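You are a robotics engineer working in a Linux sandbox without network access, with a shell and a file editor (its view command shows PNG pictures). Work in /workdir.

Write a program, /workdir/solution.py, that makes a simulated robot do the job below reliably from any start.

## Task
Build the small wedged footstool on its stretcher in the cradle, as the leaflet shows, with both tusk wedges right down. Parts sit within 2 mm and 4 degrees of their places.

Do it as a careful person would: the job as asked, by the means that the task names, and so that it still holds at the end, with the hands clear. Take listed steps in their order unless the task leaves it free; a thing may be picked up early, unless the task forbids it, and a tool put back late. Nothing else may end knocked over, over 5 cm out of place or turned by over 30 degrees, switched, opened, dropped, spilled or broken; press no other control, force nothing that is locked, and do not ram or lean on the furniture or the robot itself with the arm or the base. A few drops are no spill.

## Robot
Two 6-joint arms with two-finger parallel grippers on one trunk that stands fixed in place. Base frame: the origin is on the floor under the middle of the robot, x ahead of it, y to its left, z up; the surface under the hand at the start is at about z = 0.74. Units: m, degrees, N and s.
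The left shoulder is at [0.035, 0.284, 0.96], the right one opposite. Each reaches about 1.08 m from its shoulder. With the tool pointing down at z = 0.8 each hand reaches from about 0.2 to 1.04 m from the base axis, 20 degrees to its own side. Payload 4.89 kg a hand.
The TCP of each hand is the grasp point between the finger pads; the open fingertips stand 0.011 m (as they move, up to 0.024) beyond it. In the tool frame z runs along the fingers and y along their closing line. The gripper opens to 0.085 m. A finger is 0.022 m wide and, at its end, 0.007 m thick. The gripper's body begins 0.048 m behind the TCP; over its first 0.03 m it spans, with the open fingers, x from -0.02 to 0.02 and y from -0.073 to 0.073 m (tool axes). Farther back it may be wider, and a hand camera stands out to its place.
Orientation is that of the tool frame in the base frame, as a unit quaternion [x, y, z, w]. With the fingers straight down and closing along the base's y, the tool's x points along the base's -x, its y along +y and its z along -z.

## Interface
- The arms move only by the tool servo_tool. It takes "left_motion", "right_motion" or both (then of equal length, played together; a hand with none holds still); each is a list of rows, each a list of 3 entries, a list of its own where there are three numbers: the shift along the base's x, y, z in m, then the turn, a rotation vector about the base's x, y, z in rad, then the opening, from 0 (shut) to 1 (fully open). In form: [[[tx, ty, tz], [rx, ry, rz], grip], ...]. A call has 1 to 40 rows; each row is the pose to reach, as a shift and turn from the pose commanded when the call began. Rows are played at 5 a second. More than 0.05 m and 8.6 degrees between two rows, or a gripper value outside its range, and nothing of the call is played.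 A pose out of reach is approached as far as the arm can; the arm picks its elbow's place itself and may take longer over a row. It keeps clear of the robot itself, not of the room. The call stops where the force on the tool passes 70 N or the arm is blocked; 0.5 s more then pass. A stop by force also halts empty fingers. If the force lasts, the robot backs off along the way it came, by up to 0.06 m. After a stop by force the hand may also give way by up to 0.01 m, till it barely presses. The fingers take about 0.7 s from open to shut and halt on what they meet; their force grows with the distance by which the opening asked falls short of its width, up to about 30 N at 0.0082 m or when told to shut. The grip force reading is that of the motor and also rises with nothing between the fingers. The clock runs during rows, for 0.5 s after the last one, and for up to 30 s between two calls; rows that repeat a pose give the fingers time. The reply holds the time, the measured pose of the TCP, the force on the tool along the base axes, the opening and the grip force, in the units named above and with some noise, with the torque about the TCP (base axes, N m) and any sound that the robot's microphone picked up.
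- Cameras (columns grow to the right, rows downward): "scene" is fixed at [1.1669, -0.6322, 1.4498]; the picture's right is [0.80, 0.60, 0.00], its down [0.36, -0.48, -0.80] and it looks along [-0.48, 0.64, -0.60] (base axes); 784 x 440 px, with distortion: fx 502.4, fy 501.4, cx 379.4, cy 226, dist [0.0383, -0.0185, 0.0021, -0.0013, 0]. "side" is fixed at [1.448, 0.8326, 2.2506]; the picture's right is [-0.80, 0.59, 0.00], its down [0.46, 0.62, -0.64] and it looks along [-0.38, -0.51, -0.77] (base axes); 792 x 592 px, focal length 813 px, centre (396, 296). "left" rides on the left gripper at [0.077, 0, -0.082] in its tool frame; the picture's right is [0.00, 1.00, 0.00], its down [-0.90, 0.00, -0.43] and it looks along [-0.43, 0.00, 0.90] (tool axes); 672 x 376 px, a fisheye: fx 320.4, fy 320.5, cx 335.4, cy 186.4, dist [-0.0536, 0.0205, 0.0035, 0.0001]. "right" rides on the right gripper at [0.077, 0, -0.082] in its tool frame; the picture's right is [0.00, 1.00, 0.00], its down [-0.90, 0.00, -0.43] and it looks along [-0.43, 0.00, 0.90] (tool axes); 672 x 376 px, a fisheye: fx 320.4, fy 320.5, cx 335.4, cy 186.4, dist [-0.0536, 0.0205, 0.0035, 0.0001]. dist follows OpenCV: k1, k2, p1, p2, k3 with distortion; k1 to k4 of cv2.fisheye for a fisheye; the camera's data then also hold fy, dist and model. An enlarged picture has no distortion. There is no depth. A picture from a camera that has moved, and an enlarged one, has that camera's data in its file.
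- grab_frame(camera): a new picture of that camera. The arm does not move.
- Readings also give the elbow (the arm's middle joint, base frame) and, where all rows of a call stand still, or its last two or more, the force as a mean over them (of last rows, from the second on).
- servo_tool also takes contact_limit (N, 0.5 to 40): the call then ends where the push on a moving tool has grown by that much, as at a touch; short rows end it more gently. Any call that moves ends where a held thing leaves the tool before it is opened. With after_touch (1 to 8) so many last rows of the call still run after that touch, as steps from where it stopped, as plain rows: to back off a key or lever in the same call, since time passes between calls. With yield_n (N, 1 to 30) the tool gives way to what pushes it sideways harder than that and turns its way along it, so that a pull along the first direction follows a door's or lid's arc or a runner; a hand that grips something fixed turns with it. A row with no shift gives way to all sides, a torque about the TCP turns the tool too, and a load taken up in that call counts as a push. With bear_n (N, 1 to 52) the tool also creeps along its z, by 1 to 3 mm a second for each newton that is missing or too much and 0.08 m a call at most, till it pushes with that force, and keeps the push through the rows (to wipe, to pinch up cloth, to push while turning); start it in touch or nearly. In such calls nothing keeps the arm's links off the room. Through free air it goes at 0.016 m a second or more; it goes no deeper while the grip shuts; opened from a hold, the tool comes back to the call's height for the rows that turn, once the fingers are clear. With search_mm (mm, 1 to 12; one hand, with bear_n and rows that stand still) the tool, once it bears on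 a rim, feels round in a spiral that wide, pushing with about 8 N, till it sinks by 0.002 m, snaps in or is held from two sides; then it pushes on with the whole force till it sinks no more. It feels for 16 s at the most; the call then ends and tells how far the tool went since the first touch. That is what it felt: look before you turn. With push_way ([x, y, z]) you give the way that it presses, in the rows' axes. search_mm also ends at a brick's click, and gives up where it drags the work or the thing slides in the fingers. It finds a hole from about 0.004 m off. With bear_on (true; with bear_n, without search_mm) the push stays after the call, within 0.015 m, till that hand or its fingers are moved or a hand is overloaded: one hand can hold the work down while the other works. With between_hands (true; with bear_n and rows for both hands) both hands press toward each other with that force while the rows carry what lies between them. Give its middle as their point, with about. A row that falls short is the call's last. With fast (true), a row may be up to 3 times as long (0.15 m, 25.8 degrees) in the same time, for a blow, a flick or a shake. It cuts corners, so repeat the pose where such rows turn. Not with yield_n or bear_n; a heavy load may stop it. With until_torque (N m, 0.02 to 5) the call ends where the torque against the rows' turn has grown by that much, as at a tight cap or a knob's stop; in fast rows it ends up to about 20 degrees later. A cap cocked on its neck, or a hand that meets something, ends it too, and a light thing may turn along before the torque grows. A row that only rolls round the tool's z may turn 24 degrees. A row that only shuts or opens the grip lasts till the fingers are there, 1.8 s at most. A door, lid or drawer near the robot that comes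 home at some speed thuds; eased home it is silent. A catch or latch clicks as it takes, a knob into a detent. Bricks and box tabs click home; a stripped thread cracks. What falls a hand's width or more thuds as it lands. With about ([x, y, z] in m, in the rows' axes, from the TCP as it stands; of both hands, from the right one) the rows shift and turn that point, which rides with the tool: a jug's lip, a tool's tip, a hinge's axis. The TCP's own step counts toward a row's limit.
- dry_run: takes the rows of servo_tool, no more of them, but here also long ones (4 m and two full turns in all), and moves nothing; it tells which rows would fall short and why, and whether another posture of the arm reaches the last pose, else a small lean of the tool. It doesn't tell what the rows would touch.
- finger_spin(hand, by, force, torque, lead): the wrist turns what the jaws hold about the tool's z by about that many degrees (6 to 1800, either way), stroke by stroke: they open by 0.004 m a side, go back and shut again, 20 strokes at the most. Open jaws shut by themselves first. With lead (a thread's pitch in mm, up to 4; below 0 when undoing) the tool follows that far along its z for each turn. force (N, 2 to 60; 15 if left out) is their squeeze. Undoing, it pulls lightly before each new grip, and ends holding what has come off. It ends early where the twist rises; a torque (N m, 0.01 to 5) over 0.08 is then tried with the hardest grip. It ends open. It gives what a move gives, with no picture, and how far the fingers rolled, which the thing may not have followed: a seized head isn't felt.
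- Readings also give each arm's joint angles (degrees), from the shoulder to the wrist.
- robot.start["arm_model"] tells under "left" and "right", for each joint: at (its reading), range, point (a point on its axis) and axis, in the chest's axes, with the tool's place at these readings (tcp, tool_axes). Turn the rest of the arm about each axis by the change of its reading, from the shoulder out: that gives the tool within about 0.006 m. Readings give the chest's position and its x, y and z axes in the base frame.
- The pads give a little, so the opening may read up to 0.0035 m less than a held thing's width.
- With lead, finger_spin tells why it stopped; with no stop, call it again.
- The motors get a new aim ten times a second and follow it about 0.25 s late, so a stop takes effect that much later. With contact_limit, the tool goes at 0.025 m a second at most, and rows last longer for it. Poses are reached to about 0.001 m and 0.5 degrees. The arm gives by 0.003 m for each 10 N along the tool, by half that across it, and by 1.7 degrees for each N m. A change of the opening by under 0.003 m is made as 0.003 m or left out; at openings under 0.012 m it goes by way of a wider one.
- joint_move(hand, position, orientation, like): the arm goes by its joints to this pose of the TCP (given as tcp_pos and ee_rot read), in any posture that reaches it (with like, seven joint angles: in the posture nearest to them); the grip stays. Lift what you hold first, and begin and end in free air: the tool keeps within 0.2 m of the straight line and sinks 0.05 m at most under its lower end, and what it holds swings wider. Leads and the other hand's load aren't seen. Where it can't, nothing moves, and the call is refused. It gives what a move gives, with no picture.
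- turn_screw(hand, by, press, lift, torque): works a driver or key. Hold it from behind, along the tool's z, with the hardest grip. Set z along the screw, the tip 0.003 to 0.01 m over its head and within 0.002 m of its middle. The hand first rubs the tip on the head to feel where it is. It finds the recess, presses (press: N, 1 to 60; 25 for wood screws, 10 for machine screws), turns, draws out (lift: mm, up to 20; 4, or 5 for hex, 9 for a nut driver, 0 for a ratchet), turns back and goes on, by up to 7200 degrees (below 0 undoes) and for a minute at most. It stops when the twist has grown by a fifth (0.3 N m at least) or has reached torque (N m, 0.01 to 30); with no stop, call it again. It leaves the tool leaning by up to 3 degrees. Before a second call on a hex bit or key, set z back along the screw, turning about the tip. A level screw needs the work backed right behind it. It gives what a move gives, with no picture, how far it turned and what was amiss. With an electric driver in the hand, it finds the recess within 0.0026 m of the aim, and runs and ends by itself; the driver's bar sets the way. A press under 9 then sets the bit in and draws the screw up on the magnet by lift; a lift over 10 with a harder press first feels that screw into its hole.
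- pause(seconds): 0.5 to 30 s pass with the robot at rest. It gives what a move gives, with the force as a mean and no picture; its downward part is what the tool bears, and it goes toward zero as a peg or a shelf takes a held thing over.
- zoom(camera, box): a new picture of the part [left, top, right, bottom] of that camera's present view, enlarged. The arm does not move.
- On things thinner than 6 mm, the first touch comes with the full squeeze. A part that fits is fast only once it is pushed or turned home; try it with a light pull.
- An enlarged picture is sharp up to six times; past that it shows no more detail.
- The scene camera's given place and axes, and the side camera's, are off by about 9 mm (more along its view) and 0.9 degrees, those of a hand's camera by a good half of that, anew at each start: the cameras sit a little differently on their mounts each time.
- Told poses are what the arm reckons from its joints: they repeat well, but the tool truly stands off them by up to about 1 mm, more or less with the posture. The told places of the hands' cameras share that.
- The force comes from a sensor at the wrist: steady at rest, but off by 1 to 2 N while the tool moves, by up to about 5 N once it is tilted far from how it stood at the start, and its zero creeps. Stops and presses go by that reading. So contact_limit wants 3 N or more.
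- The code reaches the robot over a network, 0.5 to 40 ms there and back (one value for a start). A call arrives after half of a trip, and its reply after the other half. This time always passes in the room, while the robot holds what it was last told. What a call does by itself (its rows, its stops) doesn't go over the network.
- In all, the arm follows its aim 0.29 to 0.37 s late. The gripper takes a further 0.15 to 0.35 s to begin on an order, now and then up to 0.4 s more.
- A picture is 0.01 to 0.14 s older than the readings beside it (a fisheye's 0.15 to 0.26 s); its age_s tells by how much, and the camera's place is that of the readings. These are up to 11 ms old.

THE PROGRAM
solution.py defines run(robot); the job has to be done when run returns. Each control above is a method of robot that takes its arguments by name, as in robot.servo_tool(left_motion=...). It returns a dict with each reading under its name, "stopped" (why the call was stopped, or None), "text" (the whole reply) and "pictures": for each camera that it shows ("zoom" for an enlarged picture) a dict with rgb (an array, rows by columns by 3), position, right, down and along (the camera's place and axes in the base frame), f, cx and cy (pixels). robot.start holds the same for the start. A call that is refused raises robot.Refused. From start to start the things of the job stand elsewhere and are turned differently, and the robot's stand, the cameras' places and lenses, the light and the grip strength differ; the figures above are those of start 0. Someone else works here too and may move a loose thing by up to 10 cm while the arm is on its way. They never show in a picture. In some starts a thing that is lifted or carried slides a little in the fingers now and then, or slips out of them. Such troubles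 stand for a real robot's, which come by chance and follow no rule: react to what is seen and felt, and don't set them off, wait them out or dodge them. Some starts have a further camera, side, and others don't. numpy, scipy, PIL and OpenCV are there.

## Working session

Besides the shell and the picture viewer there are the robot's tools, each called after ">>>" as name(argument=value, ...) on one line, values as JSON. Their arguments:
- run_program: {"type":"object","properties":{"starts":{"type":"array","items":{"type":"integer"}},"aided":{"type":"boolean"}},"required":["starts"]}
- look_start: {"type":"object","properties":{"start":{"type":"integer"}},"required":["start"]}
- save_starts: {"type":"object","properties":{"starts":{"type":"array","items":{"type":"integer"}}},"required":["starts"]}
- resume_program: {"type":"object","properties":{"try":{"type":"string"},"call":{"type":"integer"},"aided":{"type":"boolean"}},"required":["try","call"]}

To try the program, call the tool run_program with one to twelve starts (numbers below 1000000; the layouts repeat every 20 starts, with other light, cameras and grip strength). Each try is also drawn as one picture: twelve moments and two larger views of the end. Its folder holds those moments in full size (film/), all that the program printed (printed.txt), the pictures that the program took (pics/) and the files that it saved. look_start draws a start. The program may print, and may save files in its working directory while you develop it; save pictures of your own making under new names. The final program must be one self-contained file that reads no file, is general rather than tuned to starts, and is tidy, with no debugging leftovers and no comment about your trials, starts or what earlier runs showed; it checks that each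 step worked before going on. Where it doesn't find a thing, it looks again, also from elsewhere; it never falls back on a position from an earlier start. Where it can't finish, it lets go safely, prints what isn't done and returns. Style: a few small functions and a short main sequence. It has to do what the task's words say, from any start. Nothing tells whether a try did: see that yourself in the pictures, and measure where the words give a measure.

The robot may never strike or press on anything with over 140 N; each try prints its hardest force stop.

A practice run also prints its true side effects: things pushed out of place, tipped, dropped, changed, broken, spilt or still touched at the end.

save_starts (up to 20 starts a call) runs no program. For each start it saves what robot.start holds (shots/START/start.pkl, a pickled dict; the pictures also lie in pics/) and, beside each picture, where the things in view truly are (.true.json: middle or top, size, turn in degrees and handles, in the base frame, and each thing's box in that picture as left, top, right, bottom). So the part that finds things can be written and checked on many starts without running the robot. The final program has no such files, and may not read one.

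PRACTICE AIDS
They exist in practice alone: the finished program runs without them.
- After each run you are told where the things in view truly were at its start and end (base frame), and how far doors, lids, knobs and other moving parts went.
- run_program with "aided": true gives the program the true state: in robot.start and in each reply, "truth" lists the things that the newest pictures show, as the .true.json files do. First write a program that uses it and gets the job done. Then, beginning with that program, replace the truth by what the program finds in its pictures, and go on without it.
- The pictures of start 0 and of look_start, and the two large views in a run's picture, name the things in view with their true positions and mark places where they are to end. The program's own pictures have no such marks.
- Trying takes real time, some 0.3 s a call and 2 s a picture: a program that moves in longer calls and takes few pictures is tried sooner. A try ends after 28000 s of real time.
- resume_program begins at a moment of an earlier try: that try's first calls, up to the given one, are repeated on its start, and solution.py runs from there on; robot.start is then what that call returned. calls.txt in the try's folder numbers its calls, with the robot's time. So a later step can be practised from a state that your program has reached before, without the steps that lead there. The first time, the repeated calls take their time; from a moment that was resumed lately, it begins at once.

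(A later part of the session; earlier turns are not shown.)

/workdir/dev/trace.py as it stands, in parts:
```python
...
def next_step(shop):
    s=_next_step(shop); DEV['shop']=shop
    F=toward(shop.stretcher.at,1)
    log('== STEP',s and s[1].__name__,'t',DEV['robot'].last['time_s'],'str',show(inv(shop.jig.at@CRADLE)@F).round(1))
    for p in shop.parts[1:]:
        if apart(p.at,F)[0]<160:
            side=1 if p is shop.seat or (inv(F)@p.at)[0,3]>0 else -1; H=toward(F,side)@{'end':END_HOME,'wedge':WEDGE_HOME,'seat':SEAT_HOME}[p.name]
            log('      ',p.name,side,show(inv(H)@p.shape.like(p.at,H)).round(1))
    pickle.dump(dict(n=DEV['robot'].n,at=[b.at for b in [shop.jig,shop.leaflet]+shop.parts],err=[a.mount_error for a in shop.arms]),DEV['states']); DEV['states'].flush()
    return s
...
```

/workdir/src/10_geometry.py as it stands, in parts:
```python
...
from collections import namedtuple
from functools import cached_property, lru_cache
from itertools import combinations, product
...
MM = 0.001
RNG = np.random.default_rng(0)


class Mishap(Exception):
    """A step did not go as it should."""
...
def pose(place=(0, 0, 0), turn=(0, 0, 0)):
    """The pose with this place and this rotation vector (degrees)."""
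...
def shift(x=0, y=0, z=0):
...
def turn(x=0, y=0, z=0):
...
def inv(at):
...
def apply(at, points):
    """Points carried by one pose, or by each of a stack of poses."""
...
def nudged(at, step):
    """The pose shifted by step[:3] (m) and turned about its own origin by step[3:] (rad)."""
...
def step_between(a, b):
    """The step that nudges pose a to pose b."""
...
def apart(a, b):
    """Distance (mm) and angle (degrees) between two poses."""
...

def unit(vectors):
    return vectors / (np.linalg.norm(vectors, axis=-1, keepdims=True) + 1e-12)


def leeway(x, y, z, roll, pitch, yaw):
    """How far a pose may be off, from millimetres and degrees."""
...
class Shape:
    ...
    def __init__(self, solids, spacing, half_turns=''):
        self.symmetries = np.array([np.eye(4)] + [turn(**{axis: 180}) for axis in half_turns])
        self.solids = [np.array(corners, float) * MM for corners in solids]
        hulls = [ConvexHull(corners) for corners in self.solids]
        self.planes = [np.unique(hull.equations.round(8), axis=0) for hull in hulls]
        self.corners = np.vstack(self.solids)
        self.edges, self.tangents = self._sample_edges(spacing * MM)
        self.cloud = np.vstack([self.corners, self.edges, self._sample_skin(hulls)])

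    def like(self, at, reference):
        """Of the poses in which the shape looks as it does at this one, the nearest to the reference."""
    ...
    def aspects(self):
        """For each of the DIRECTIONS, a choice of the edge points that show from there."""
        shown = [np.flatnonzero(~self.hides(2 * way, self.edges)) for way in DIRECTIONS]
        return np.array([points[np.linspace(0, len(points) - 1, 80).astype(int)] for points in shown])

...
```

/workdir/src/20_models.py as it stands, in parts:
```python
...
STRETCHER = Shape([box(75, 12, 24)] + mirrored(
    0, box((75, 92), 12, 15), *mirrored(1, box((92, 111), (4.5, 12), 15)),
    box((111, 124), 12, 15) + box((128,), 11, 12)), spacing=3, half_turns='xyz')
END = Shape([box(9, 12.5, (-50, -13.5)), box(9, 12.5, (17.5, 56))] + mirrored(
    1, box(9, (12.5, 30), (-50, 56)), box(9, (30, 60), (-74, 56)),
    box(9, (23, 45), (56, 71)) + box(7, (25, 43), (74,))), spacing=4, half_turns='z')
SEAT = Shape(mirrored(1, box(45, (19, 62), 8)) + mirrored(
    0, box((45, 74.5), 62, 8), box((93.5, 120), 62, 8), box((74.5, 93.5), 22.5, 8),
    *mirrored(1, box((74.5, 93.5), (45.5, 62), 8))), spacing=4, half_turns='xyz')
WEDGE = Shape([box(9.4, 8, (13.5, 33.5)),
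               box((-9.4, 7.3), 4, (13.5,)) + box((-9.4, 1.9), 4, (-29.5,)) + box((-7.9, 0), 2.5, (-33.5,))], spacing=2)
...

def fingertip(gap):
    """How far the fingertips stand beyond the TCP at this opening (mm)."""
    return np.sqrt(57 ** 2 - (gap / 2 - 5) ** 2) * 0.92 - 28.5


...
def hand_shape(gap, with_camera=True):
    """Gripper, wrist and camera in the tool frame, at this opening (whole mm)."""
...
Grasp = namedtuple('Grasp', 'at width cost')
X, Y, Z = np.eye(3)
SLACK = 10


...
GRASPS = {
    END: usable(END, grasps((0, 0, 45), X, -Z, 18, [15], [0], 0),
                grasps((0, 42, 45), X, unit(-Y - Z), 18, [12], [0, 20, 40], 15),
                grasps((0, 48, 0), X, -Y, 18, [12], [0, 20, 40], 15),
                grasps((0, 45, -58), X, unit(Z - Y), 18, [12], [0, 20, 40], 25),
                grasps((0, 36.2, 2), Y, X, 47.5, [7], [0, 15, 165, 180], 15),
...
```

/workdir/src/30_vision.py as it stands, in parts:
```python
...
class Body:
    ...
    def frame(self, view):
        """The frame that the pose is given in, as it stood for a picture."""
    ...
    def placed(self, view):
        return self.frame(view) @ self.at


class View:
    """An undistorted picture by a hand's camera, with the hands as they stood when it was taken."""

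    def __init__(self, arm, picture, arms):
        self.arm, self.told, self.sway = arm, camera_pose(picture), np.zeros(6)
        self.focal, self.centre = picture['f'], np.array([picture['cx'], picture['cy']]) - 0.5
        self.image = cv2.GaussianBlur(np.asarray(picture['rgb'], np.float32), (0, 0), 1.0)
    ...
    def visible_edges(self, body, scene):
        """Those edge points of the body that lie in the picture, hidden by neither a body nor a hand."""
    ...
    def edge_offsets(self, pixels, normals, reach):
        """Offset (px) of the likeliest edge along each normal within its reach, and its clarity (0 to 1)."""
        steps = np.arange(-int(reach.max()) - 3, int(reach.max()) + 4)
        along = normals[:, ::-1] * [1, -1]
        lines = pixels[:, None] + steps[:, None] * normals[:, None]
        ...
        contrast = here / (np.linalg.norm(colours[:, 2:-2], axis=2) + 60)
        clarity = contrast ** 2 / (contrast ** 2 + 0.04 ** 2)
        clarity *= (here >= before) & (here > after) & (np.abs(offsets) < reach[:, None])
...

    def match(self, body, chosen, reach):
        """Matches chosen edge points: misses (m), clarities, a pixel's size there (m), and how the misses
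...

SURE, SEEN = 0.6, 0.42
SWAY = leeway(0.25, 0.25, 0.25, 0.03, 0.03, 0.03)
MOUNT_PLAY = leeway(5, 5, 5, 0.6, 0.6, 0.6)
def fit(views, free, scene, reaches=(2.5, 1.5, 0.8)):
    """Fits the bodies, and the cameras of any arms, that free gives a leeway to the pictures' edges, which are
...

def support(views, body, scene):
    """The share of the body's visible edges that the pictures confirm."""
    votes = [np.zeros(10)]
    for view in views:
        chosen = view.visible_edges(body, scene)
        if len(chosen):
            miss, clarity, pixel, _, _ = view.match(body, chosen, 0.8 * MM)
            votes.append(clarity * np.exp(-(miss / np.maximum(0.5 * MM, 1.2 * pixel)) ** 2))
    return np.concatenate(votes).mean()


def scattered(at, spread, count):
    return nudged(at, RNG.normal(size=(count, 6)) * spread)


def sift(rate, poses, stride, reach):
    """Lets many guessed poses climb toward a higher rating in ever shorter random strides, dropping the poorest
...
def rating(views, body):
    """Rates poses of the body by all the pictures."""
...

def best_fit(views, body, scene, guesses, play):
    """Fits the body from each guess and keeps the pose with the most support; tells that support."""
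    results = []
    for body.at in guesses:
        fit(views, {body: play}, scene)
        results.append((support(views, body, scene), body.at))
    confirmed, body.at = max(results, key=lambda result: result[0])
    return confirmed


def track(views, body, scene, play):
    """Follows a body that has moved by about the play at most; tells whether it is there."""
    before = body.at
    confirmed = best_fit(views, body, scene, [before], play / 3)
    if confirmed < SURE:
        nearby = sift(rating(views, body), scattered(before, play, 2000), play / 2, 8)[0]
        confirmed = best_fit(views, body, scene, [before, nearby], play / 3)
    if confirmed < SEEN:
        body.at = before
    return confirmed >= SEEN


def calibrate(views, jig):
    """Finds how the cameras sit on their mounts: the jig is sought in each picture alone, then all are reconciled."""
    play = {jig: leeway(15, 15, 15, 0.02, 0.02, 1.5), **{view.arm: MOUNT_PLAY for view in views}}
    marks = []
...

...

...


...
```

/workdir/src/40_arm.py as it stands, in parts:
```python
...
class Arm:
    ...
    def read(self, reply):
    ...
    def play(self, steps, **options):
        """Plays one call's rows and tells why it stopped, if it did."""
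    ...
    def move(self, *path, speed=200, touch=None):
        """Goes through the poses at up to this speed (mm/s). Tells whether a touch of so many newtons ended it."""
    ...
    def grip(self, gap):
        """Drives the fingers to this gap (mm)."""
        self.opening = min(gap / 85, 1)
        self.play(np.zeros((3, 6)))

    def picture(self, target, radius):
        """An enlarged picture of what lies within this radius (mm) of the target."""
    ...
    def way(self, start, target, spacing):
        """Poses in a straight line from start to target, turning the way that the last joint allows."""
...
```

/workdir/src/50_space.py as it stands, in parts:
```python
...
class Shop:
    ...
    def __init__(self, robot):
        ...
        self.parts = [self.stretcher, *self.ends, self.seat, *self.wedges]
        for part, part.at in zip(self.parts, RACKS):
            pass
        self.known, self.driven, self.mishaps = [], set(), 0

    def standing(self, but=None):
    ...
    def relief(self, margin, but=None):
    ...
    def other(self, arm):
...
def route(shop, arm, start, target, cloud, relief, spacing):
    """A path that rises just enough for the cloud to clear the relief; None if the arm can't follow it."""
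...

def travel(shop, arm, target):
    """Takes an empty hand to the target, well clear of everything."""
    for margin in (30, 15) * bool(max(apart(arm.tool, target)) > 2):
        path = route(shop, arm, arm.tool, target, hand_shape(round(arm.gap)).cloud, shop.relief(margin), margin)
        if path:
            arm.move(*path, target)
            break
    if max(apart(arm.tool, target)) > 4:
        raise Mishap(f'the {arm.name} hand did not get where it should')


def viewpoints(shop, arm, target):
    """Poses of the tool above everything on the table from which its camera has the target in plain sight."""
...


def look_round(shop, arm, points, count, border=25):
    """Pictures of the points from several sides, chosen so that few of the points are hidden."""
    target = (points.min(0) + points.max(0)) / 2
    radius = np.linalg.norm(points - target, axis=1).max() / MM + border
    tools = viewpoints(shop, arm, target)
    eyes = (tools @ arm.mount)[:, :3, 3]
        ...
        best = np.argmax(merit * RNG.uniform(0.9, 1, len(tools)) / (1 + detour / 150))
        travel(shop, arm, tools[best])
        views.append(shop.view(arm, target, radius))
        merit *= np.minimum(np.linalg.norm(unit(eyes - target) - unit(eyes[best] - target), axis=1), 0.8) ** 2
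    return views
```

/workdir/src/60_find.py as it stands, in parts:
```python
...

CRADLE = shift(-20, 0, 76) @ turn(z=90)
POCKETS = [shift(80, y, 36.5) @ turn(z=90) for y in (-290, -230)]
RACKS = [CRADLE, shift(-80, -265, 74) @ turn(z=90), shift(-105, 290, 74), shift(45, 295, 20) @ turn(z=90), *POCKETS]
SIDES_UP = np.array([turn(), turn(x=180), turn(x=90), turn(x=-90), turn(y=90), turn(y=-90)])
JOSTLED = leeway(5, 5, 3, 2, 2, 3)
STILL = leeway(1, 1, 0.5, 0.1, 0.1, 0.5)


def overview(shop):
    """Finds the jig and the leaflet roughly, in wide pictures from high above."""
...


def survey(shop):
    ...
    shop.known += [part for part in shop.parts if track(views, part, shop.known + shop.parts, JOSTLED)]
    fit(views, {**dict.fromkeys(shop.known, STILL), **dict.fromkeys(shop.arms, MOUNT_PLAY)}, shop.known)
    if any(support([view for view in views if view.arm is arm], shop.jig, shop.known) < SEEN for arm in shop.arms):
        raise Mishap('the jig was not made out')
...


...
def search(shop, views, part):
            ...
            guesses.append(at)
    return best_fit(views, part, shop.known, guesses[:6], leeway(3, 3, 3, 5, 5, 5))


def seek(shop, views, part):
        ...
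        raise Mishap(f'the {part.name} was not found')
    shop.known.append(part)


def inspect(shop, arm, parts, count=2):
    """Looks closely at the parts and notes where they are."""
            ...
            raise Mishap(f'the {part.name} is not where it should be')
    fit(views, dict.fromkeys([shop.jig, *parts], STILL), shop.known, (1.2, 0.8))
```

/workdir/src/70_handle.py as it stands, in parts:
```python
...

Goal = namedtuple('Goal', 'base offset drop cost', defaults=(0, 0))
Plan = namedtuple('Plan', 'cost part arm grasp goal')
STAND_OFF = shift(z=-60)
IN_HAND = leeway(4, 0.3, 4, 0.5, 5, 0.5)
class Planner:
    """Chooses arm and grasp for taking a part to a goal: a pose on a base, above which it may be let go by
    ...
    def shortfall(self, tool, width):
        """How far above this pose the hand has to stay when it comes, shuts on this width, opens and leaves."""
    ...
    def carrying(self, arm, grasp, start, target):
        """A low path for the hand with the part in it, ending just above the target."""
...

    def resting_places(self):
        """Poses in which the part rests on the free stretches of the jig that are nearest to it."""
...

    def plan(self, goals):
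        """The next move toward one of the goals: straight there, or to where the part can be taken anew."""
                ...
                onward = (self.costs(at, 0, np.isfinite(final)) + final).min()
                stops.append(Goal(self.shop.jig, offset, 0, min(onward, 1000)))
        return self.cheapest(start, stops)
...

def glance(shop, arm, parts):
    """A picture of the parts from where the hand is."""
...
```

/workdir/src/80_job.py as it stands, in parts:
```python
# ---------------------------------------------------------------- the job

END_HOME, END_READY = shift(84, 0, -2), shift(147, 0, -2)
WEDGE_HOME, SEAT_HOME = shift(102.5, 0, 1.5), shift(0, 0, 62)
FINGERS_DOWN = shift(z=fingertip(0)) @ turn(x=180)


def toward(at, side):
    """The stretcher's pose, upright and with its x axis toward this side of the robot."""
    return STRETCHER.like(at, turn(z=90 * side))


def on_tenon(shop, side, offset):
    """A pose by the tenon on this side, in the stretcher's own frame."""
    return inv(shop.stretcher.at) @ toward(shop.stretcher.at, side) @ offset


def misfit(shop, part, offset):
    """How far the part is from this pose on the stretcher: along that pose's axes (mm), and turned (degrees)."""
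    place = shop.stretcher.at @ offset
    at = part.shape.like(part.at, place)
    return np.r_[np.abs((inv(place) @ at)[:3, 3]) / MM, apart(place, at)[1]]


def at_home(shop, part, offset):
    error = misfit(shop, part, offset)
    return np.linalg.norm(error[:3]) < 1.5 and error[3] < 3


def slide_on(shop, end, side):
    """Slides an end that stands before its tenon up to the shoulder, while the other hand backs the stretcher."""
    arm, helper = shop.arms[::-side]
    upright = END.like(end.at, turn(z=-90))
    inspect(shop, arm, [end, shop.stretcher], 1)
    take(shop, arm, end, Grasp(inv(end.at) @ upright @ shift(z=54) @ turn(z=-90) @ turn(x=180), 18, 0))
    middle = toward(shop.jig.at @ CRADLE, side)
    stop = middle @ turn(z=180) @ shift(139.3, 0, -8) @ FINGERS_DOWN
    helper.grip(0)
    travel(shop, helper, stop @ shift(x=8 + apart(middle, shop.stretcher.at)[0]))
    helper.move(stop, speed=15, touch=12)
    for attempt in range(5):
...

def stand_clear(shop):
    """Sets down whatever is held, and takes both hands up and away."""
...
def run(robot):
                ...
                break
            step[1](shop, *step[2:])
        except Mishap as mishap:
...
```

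View /tmp/s.png

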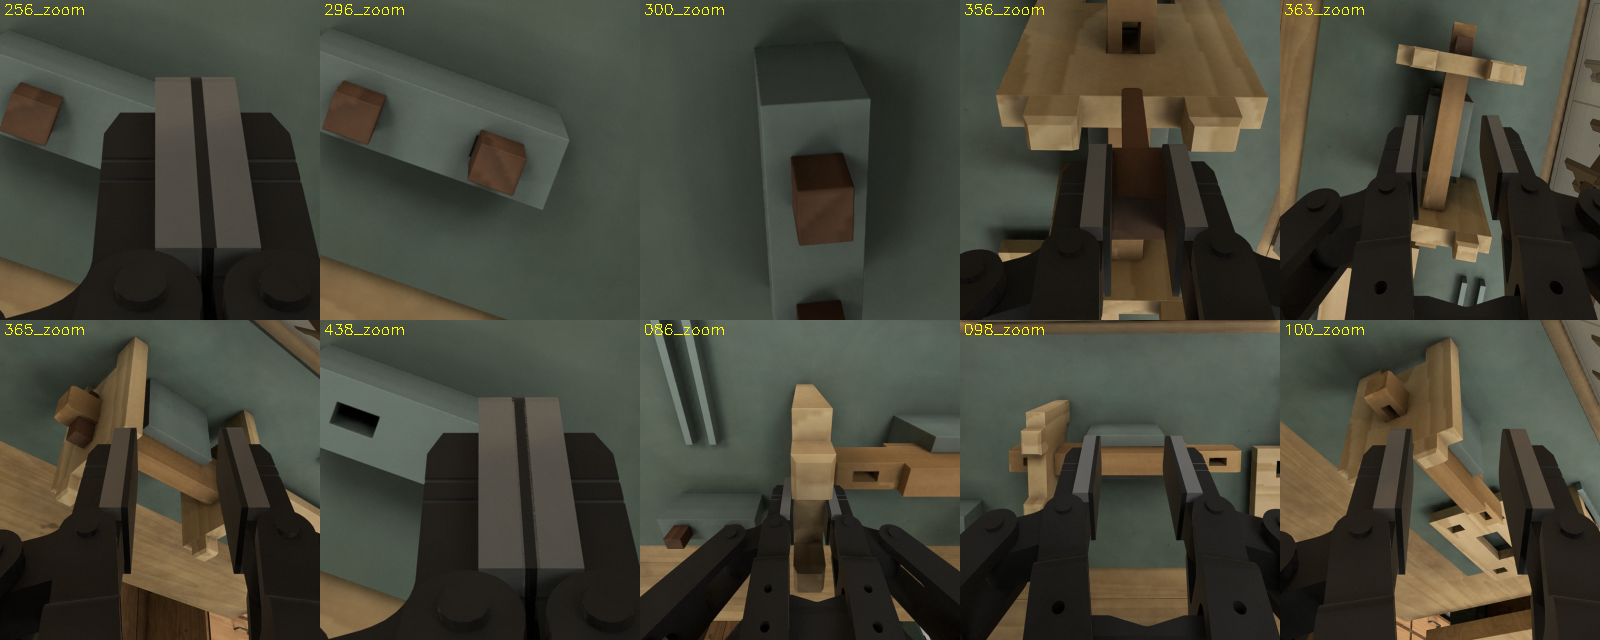

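```bash
cd /workdir && python - <<'E'
def edit(f,*pairs):
    s=open(f).read()
    for a,b in pairs:
        assert a in s,(f,a)
        s=s.replace(a,b)
    open(f,'w').write(s)
edit('src/10_geometry.py',
('''        self.cloud = np.vstack''','''        runs = np.abs(self.tangents).argmax(1)
        self.weights = len(runs) / 3 / np.bincount(runs)[runs].clip(len(runs) / 6)
        self.cloud = np.vstack'''),
('''        return np.array([points[np.linspace(0, len(points) - 1, 80).astype(int)] for points in shown])''',
'''        shares = [np.cumsum(self.weights[points]) / self.weights[points].sum() for points in shown]
        return np.array([points[np.searchsorted(share, np.arange(0.5, 80) / 80)] for points, share in zip(shown, shares)])'''),
('''def unit(vectors):''','''def levelled(at):
    """The pose turned the least so that one of its axes stands plumb."""
    axis = at[:3, np.abs(at[2, :3]).argmax()]
    hinge = np.cross(axis * np.sign(axis[2]), Z)
    return nudged(at, np.r_[0, 0, 0, unit(hinge) * np.arcsin(np.linalg.norm(hinge))])


def unit(vectors):'''),
("RNG = np.random.default_rng(0)\n","X, Y, Z = np.eye(3)\nRNG = np.random.default_rng(0)\n"))
edit('src/20_models.py',("X, Y, Z = np.eye(3)\n",""))
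s=open('src/30_vision.py').read()
a=s.index("def support("); b=s.index("def scattered")
s=s[:a]+'''def support(views, body, scene):
    """The share of the body's visible edges that the pictures confirm."""
    confirmed, total = 0, 10
    for view in views:
        chosen = view.visible_edges(body, scene)
        if len(chosen):
            miss, clarity, pixel, _, _ = view.match(body, chosen, 0.8 * MM)
            confirmed += body.shape.weights[chosen] @ (clarity * np.exp(-(miss / np.maximum(0.5 * MM, 1.2 * pixel)) ** 2))
            total += body.shape.weights[chosen].sum()
    return confirmed / total


'''+s[b:]
a=s.index("def best_fit("); b=s.index("def calibrate")
s=s[:a]+'''def best_fit(views, body, scene, guesses, play):
    """Fits the body from each guess and keeps the best pose, a level one in doubt; tells its support."""
    results = []
    for guess in guesses:
        body.at = guess
        fit(views, {body: play}, scene)
        confirmed = support(views, body, scene)
        results.append((confirmed + 0.04 * body.settle(), confirmed, body.at))
    _, confirmed, body.at = max(results, key=lambda result: result[0])
    return confirmed


def track(views, body, scene, play):
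    """Follows a body that has moved by about the play at most; tells whether it is there."""
    before = body.at
    nearby = [sift(rating(views, body), scattered(before, spread, 2000), spread / 2, 8)[0]
              for spread in (play, play * [1, 1, 1, 0, 0, 0])]
    found = best_fit(views, body, scene, [before] + nearby, play / 3) > SEEN
    if not found:
        body.at = before
    return found


'''+s[b:]
s=s.replace("SURE, SEEN = 0.6, 0.42","SEEN = 0.42").replace("0.04 ** 2","0.03 ** 2")
s=s.replace('''        return self.frame(view) @ self.at
''','''        return self.frame(view) @ self.at

    def settle(self):
        """Takes a free body that seems all but level to be so; tells whether it is."""
        level = not self.holder and apart(self.at, levelled(self.at))[1] < 2
        if level:
            self.at = levelled(self.at)
        return level
''')
open('src/30_vision.py','w').write(s)

edit('src/50_space.py',
('''def travel(shop, arm, target):
    """Takes an empty hand to the target, well clear of everything."""
    for margin in (30, 15) * bool(max(apart(arm.tool, target)) > 2):
        path = route(shop, arm, arm.tool, target, hand_shape(round(arm.gap)).cloud, shop.relief(margin), margin)
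        if path:
            arm.move(*path, target)
            break
    if max(apart(arm.tool, target)) > 4:
        raise Mishap(f'the {arm.name} hand did not get where it should')
''','''def travel(shop, arm, target):
    """Takes an empty hand to the target, well clear of everything."""
    for margin in (30, 15, 8):
        if max(apart(arm.tool, target)) > 2:
            path = route(shop, arm, arm.tool, target, hand_shape(round(arm.gap)).cloud, shop.relief(margin), margin)
            if path:
                arm.move(*path, target)
    if max(apart(arm.tool, target)) > 4:
        raise Mishap(f'the {arm.name} hand did not get where it should')
'''),
('''        travel(shop, arm, tools[best])
''','''        travel(shop, arm, tools[best])
        arm.grip(85)
'''),
('''        for part, part.at in zip(self.parts, RACKS):
            pass
''','''        for part, rack in zip(self.parts, sum(RACKS.values(), [])):
            part.at = rack
'''))
edit('src/40_arm.py',('''        self.opening = min(gap / 85, 1)
        self.play(np.zeros((3, 6)))''','''        if self.opening != min(gap / 85, 1):
            self.opening = min(gap / 85, 1)
            self.play(np.zeros((3, 6)))'''))
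edit('src/60_find.py',
('''CRADLE = shift(-20, 0, 76) @ turn(z=90)
POCKETS = [shift(80, y, 36.5) @ turn(z=90) for y in (-290, -230)]
RACKS = [CRADLE, shift(-80, -265, 74) @ turn(z=90), shift(-105, 290, 74), shift(45, 295, 20) @ turn(z=90), *POCKETS]
''',''),
('''    fit(views, {**dict.fromkeys(shop.known, STILL), **dict.fromkeys(shop.arms, MOUNT_PLAY)}, shop.known)
''','''    reconcile(shop, views, shop.standing(but=shop.leaflet), shop.arms)
'''),
('''    fit(views, dict.fromkeys([shop.jig, *parts], STILL), shop.known, (1.2, 0.8))
''','''    reconcile(shop, views, parts)
'''),
('''def overview(shop):''','''def reconcile(shop, views, bodies, arms=()):
    """Fits the bodies, and the arms' cameras, all at once."""
    fit(views, {**dict.fromkeys(bodies, STILL), **dict.fromkeys(arms, MOUNT_PLAY)}, shop.known, (1.5, 0.8))
    for body in bodies:
        body.settle()


def overview(shop):'''),
("STILL = leeway(1, 1, 0.5, 0.1, 0.1, 0.5)","STILL = leeway(1, 1, 0.5, 0.3, 0.3, 0.5)"),
('''    return best_fit(views, part, shop.known, guesses[:6], leeway(3, 3, 3, 5, 5, 5))''',
'''    usual = [shop.jig.at @ rack for rack in RACKS[part.shape]]
    usual += [shop.stretcher.at @ home @ shift(z=z) for home in HOMES.get(part.shape, []) for z in (0, 4)]
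    vacant = [at for at in guesses[:6] + usual if all(apart(at, body.at)[0] > 12 for body in shop.known)]
    return best_fit(views, part, shop.known, vacant, leeway(3, 3, 3, 5, 5, 5))'''),
('''    shop.known.append(part)
''','''    part.at = part.shape.like(part.at, shop.jig.at @ RACKS[part.shape][0])
    shop.known.append(part)
'''),
("def inspect(shop, arm, parts, count=2):","def inspect(shop, arm, parts, count=3):"))
edit('src/20_models.py',('''

def fingertip(gap):''','''
# Where the parts lie on the jig when the kit is laid out, and where they belong on the stretcher (right, left).
CRADLE = shift(-20, 0, 76) @ turn(z=90)
RACKS = {STRETCHER: [CRADLE], END: [shift(-80, -265, 74) @ turn(z=90), shift(-105, 290, 74)],
         SEAT: [shift(45, 295, 20) @ turn(z=90)], WEDGE: [shift(80, y, 36.5) @ turn(z=90) for y in (-290.5, -230.5)]}
TENONS = [turn(z=180), turn()]
HOMES = {END: [tenon @ shift(84, 0, -2) for tenon in TENONS], SEAT: [shift(0, 0, 62)],
         WEDGE: [tenon @ shift(102.5, 0, 1.5) for tenon in TENONS]}


def fingertip(gap):'''))
s=open('src/70_handle.py').read()
a=s.index("def glance(")
s=s[:a]+'''def glance(shop, arm, shape, *poses):
    """A picture, from where the hand is, that takes in the shape at these poses."""
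    return [shop.view(arm, *ball_round(np.vstack(apply(np.array(poses), shape.corners)), 20))]


def take(shop, arm, part, grasp):
    """Shuts the hand on the part, once a last look has shown it to be still there."""
    travel(shop, arm, part.at @ grasp.at @ STAND_OFF)
    if not track(glance(shop, arm, part.shape, part.at), part, shop.known, STILL):
        raise Mishap(f'the {part.name} has moved')
    arm.grip(grasp.width + SLACK)
    arm.move(part.at @ grasp.at @ shift(z=-45), part.at @ grasp.at, speed=25, touch=6)
    if apart(arm.tool, part.at @ grasp.at)[0] > 3:
        arm.move(arm.tool @ shift(z=-40), speed=40)
        raise Mishap(f'the fingers met something before they were round the {part.name}')
    arm.grip(0)
    if abs(arm.gap - grasp.width + 1) > 3:
        arm.grip(arm.gap + SLACK)
        raise Mishap(f'the fingers did not shut squarely on the {part.name}')
    held = inv(arm.tool) @ part.at
    part.at, part.holder = nudged(held, step_between(held, inv(grasp.at)) * [0, 1, 0, 1, 0, 1]), arm


def release(arm, part):
    """Opens the hand a little and draws it back."""
    part.at, part.holder = arm.tool @ part.at, None
    arm.grip(arm.gap + SLACK)
    arm.move(arm.tool @ shift(z=-35), speed=50)


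def sight(shop, arm, part, goal):
    """Notes how the part lies in the hand, and where the goal's base is in the same picture."""
    views = glance(shop, arm, part.shape, arm.tool @ part.at, goal.base.at @ goal.offset)
    if part.shape is WEDGE:
        best_fit(views, part, shop.known, [part.at, part.at @ turn(z=180)], IN_HAND / 3)
    track(views, part, shop.known, IN_HAND)
    fit(views, {part: IN_HAND / 3, goal.base: leeway(0.5, 0.5, 0.2, 0.01, 0.01, 0.1)}, shop.known, (1.5, 0.8))


def lower(shop, planner, arm, part, goal):
    """Lowers the held part onto its goal by feel, a little to one side if it lands too high; tells if it is down."""
    for attempt in range(6):
        sight(shop, arm, part, goal)
        place = scattered(goal.base.at @ goal.offset, leeway(1, 1, 0, 0, 0, 0) * attempt / 3, 1)[0]
        target, rise = place @ inv(part.at), Z + place[:3, 0] * goal.slant
        if apart(arm.tool, target)[1] > 30:
            break
        above = pose(rise * (arm.tool[2, 3] - target[2, 3])) @ target
        target = pose(rise * min(planner.shortfall(target, arm.gap), goal.drop * MM)) @ target
        arm.move(above, speed=25)
        arm.move(shift(z=0 if goal.drop else -6) @ target, speed=12, touch=6 + attempt)
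        if arm.tool[2, 3] - target[2, 3] < 5 * MM:
            return True
        arm.move(shift(z=1) @ above, speed=25)
    return False


def bring(shop, parts, goals):
    """Makes the next move that takes one of the parts toward one of the goals; puts it back if it won't go."""
    for arm in shop.arms:
        travel(shop, arm, arm.rest)
    planners = {part: Planner(shop, part) for part in parts}
    plans = [plan for plan in (planner.plan(goals) for planner in planners.values()) if plan]
    if not plans:
        raise Mishap(f'the {parts[0].name} cannot be taken where it lies')
    _, part, arm, grasp, goal = min(plans, key=lambda plan: plan.cost)
    planner, base = planners[part], [goal.base] * (goal.base is not shop.jig)
    if base:
        inspect(shop, arm, base, 2)
    inspect(shop, arm, [part], 2)
    take(shop, arm, part, grasp)
    origin = arm.tool
    planner.carry(arm, goal.base.at @ goal.offset @ inv(part.at))
    if not lower(shop, planner, arm, part, goal):
        planner.carry(arm, origin)
        raise Mishap(f'the {part.name} does not go down')
    release(arm, part)
    inspect(shop, arm, [part] + base)


'''
s=s.replace("'base offset drop cost', defaults=(0, 0)","'base offset cost drop slant', defaults=(0, 0, 0)").replace("Goal(self.shop.jig, offset, 0, min(onward, 1000))","Goal(self.shop.jig, offset, min(onward, 1000))")
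s=s.replace('''    def resting_places(self):''','''    def carry(self, arm, target):
        path = self.carrying(arm, Grasp(inv(self.part.at), arm.gap, 0), arm.tool, target)
        if not path:
            raise Mishap(f'there is no free way for the {self.part.name}')
        arm.move(*path, speed=45)

    def resting_places(self):''')
open('src/70_handle.py','w').write(s)
edit('src/50_space.py',('''    target = (points.min(0) + points.max(0)) / 2
    radius = np.linalg.norm(points - target, axis=1).max() / MM + border
''','''    target, radius = ball_round(points, border)
'''),('''def viewpoints(''','''def ball_round(points, border):
    """Centre and radius (mm) of a ball that holds the points with this border."""
    centre = (points.min(0) + points.max(0)) / 2
    return centre, np.linalg.norm(points - centre, axis=1).max() / MM + border


def viewpoints('''))
s=open('src/80_job.py').read()
b=s.index("def stand_clear")
s='''# ---------------------------------------------------------------- the job

FINGERS_DOWN = shift(z=fingertip(0)) @ turn(x=180)


def misfit(part, place):
    """How far the part is from this pose: along the pose's axes (mm), and turned (degrees)."""
    at = part.shape.like(part.at, place)
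    return np.r_[np.abs((inv(place) @ at)[:3, 3]) / MM, apart(place, at)[1]]


def sits(part, place):
    error = misfit(part, place)
    return np.linalg.norm(error[:3]) < 1.8 and error[3] < 3.5


def mounted(shop):
    """The stretcher and the parts that are on it."""
    return [part for part in shop.parts if apart(part.at, shop.stretcher.at)[0] < 125]


def back_stretcher(shop, arm, tenon):
    """Sets shut fingers where this tenon's tip belongs, so that the stretcher can't slide that way."""
    cradle = shop.jig.at @ CRADLE
    stop = cradle @ tenon @ shift(139, 0, -8) @ FINGERS_DOWN
    arm.grip(0)
    travel(shop, arm, stop @ shift(x=8 + apart(cradle, shop.stretcher.at)[0]))
    arm.move(stop, speed=15, touch=12)
    if (inv(cradle @ tenon) @ shop.stretcher.at)[0, 3] > MM:
        shop.stretcher.at = cradle


def slide_on(shop, end, side):
    """Slides an end that stands before its tenon up to the shoulder, while the other hand backs the stretcher."""
    arm, helper = shop.arms[side], shop.arms[1 - side]
    inspect(shop, arm, [end, shop.stretcher], 2)
    end.at = END.like(end.at, shop.stretcher.at @ TENONS[side])
    take(shop, arm, end, min(GRASPS[END], key=lambda grasp: grasp.cost + (end.at @ grasp.at)[0, 0]))
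    back_stretcher(shop, helper, TENONS[1 - side])
    height = (arm.tool @ end.at)[2, 3] + 0.8 * MM
    for attempt in range(5):
        sight(shop, arm, end, Goal(shop.stretcher, HOMES[END][side]))
        axis = shop.stretcher.at @ TENONS[side] @ shift(y=RNG.normal() * attempt / 3)
        start, home = (axis @ pose(X * (inv(axis) @ at)[0, 3]) @ turn(y=0.6)
                       for at in (arm.tool @ end.at, shop.jig.at @ CRADLE @ HOMES[END][side] @ shift(-2.5)))
        start[2, 3] = home[2, 3] = height
        arm.move(start @ inv(end.at), speed=15)
        arm.move(home @ inv(end.at), speed=12, touch=9 + 3 * attempt)
        if apart(arm.tool @ end.at, home)[0] < 7:
            break
        arm.move(start @ inv(end.at), speed=25)
    end.at, shop.stretcher.at = end.at @ shift(2), shop.jig.at @ CRADLE
    release(arm, end)
    helper.move(helper.tool @ shift(x=8), speed=25)
    inspect(shop, arm, mounted(shop))


def drive_wedge(shop, wedge, side):
    """Presses a wedge that is in its slot right down, with shut fingers."""
    arm, home = shop.arms[side], shop.stretcher.at @ HOMES[WEDGE][side]
    top = home @ shift(5, 0, 33.5) @ FINGERS_DOWN
    travel(shop, shop.other(arm), shop.other(arm).rest)
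    arm.grip(0)
    travel(shop, arm, shift(z=misfit(wedge, home)[2] + 10) @ top)
    arm.move(shift(z=-7) @ top, speed=10, touch=10)
    if arm.tool[2, 3] - top[2, 3] < 2 * MM:
        wedge.at = home
        shop.driven.add(wedge)
    arm.move(shift(z=15) @ arm.tool, speed=40)
    inspect(shop, arm, mounted(shop))


def end_goals(shop, sides):
    """Where an end is stood before it is slid on: in line with a free tenon, just off its tip."""
    along = (inv(shop.jig.at @ CRADLE) @ shop.stretcher.at)[0, 3] / MM
    return [Goal(shop.jig, CRADLE @ shift(np.clip(along, -30, 30)) @ HOMES[END][side] @ shift(63) @ symmetry)
            for side in sides for symmetry in END.symmetries]


def wedge_goals(shop, sides):
    """The free slots and, for a wedge that has to be taken anew, the holder's free pockets."""
    pockets = [pocket @ turn(z=yaw) for pocket in RACKS[WEDGE] for yaw in (0, 180)
               if all(apart(wedge.at, shop.jig.at @ pocket)[0] > 20 for wedge in shop.wedges)]
    return ([Goal(shop.stretcher, HOMES[WEDGE][side] @ shift(1, 0, 1), 0, 32, 0.055) for side in sides]
            + [Goal(shop.jig, pocket @ shift(z=1), 150, 20, 0.055) for pocket in pockets])


def pair_step(shop, parts, started, goals, finish):
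    """The next step for a pair of like parts; one that is within the started misfit of a home only wants finishing."""
    homes = [shop.stretcher.at @ home for home in HOMES[parts[0].shape]]
    sides = {part: side for part in parts for side in (0, 1) if (misfit(part, homes[side]) < started).all()}
    loose = [part for part in parts if part not in sides]
    stray = [part for part in loose if all(misfit(part, shop.jig.at @ rack).max() > 15 for rack in RACKS[part.shape])]
    unfinished = [part for part, side in sides.items()
                  if not sits(part, homes[side]) or part in shop.wedges and part not in shop.driven]
    if unfinished and not stray:
        part = max(unfinished, key=lambda part: misfit(part, homes[sides[part]]).max())
        return partial(finish, shop, part, sides[part])
    return loose and partial(bring, shop, stray or loose, goals(shop, {0, 1} - set(sides.values())))


def single_step(shop, part, base, offset):
    return partial(bring, shop, [part], [Goal(base, offset @ symmetry) for symmetry in part.shape.symmetries])


def open_steps(shop):
    """What is still to be done, in the leaflet's order, each with the call that does it next."""
    cradled = (misfit(shop.stretcher, shop.jig.at @ CRADLE) < [30, 3, 10, 12]).all()
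    seated = sits(shop.seat, shop.stretcher.at @ HOMES[SEAT][0])
    steps = {'the stretcher': not cradled and single_step(shop, shop.stretcher, shop.jig, CRADLE),
             'the ends': pair_step(shop, shop.ends, [90, 8, 4, 8], end_goals, slide_on),
             'the wedges': pair_step(shop, shop.wedges, [8, 4, 38, 20], wedge_goals, drive_wedge),
             'the seat': not seated and single_step(shop, shop.seat, shop.stretcher, HOMES[SEAT][0])}
    return {name: step for name, step in steps.items() if step}


def next_step(shop):
    """The first of the open steps; but a seat that is in the way of earlier ones goes back to its rack."""
    steps = open_steps(shop)
    if set(steps) - {'the seat'} and apart(shop.seat.at, shop.stretcher.at)[0] < 260:
        return single_step(shop, shop.seat, shop.jig, RACKS[SEAT][0])
    return next(iter(steps.values()), None)


'''+s[b:]
s=s.replace("step[1](shop, *step[2:])","step()")
open('src/80_job.py','w').write(s)
edit('src/10_geometry.py',("cached_property, lru_cache","cached_property, lru_cache, partial"))
edit('dev/trace.py',("F=toward(shop.stretcher.at,1)","F=shop.stretcher.at"),("s and s[1].__name__,",""),
("side=1 if p is shop.seat or (inv(F)@p.at)[0,3]>0 else -1; H=toward(F,side)@{'end':END_HOME,'wedge':WEDGE_HOME,'seat':SEAT_HOME}[p.name]","side=int(p is not shop.seat and (inv(F)@p.at)[0,3]>0); H=F@HOMES[p.shape][side]"))
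E
cat > dev/ed.py <<'E'
def edit(f,*pairs):
    f='/workdir/'+f; s=open(f).read()
    for a,b in pairs:
        assert a in s,(f,a)
        s=s.replace(a,b)
    open(f,'w').write(s)
def swap(f,start,end,new):
    f='/workdir/'+f; s=open(f).read(); a=s.index(start); b=s.index(end,a+1) if end else len(s)
    open(f,'w').write(s[:a]+new+s[b:])
E
dev/build.sh dev/rec.py dev/trace.py
```

```text
1241 solution.py
```

>>> run_program(starts=[0,4], aided=true)

```text
start 0: the program ran to its end; ended at 723 s after 299 calls; force stops 0; side effects: none; picture: runs/012_start0/film.png
truly, at the start (base frame, m): stool end middle [0.68, -0.295, 0.826], turned 90.0 degrees; stool end middle [0.655, 0.26, 0.826], turned -180.0 degrees; tusk wedge middle [0.84, -0.32, 0.788], turned 90.0 degrees; tusk wedge middle [0.84, -0.26, 0.788], turned 90.0 degrees; stool seat middle [0.805, 0.265, 0.772], turned 90.0 degrees; footstool leaflet middle [0.475, -0.025, 0.873], turned 90.0 degrees; stool stretcher middle [0.74, -0.03, 0.828], turned 90.0 degrees
truly, at the end (base frame, m): stool end middle [0.74, -0.115, 0.826], turned 91.0 degrees; stool end middle [0.739, 0.054, 0.826], turned 90.0 degrees; tusk wedge middle [0.74, -0.134, 0.829], turned -90.0 degrees; tusk wedge middle [0.739, 0.072, 0.829], turned 90.0 degrees; stool seat middle [0.74, -0.031, 0.89], turned 90.0 degrees
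truly, parts that move: veneer press platen slides from 0 (shut) to 50 (open) mm: 0 at the start, 0 to 0 on the way, 0 at the end; veneer press wheel turns from 0 (shut) to 1500 (open) degrees: 0 at the start, 0 to 0 on the way, 0 at the end
time 722.6 pictures 79 cpu 54

start 4: the program ran to its end; ended at 593 s after 244 calls; force stops 0; side effects: none; picture: runs/012_start4/film.png
truly, at the start (base frame, m): stool end middle [0.78, -0.245, 0.826], turned 90.0 degrees; stool end middle [0.755, 0.31, 0.826], turned -180.0 degrees; tusk wedge middle [0.94, -0.27, 0.788], turned 90.0 degrees; tusk wedge middle [0.94, -0.21, 0.788], turned 90.0 degrees; stool seat middle [0.905, 0.315, 0.772], turned 90.0 degrees; footstool leaflet middle [0.572, 0.02, 0.873], turned 90.0 degrees
truly, at the end (base frame, m): stool end middle [0.84, -0.065, 0.826], turned 90.0 degrees; stool end middle [0.841, 0.104, 0.826], turned 90.0 degrees; tusk wedge middle [0.84, -0.084, 0.829], turned -90.0 degrees; tusk wedge middle [0.94, -0.21, 0.788], turned 90.0 degrees; stool seat middle [0.905, 0.315, 0.772], turned 90.0 degrees
Mishap: the wedge is not where it should be
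Mishap: the wedge cannot be taken where it lies
Mishap: the wedge cannot be taken where it lies
time 592.8 pictures 73 cpu 63
```

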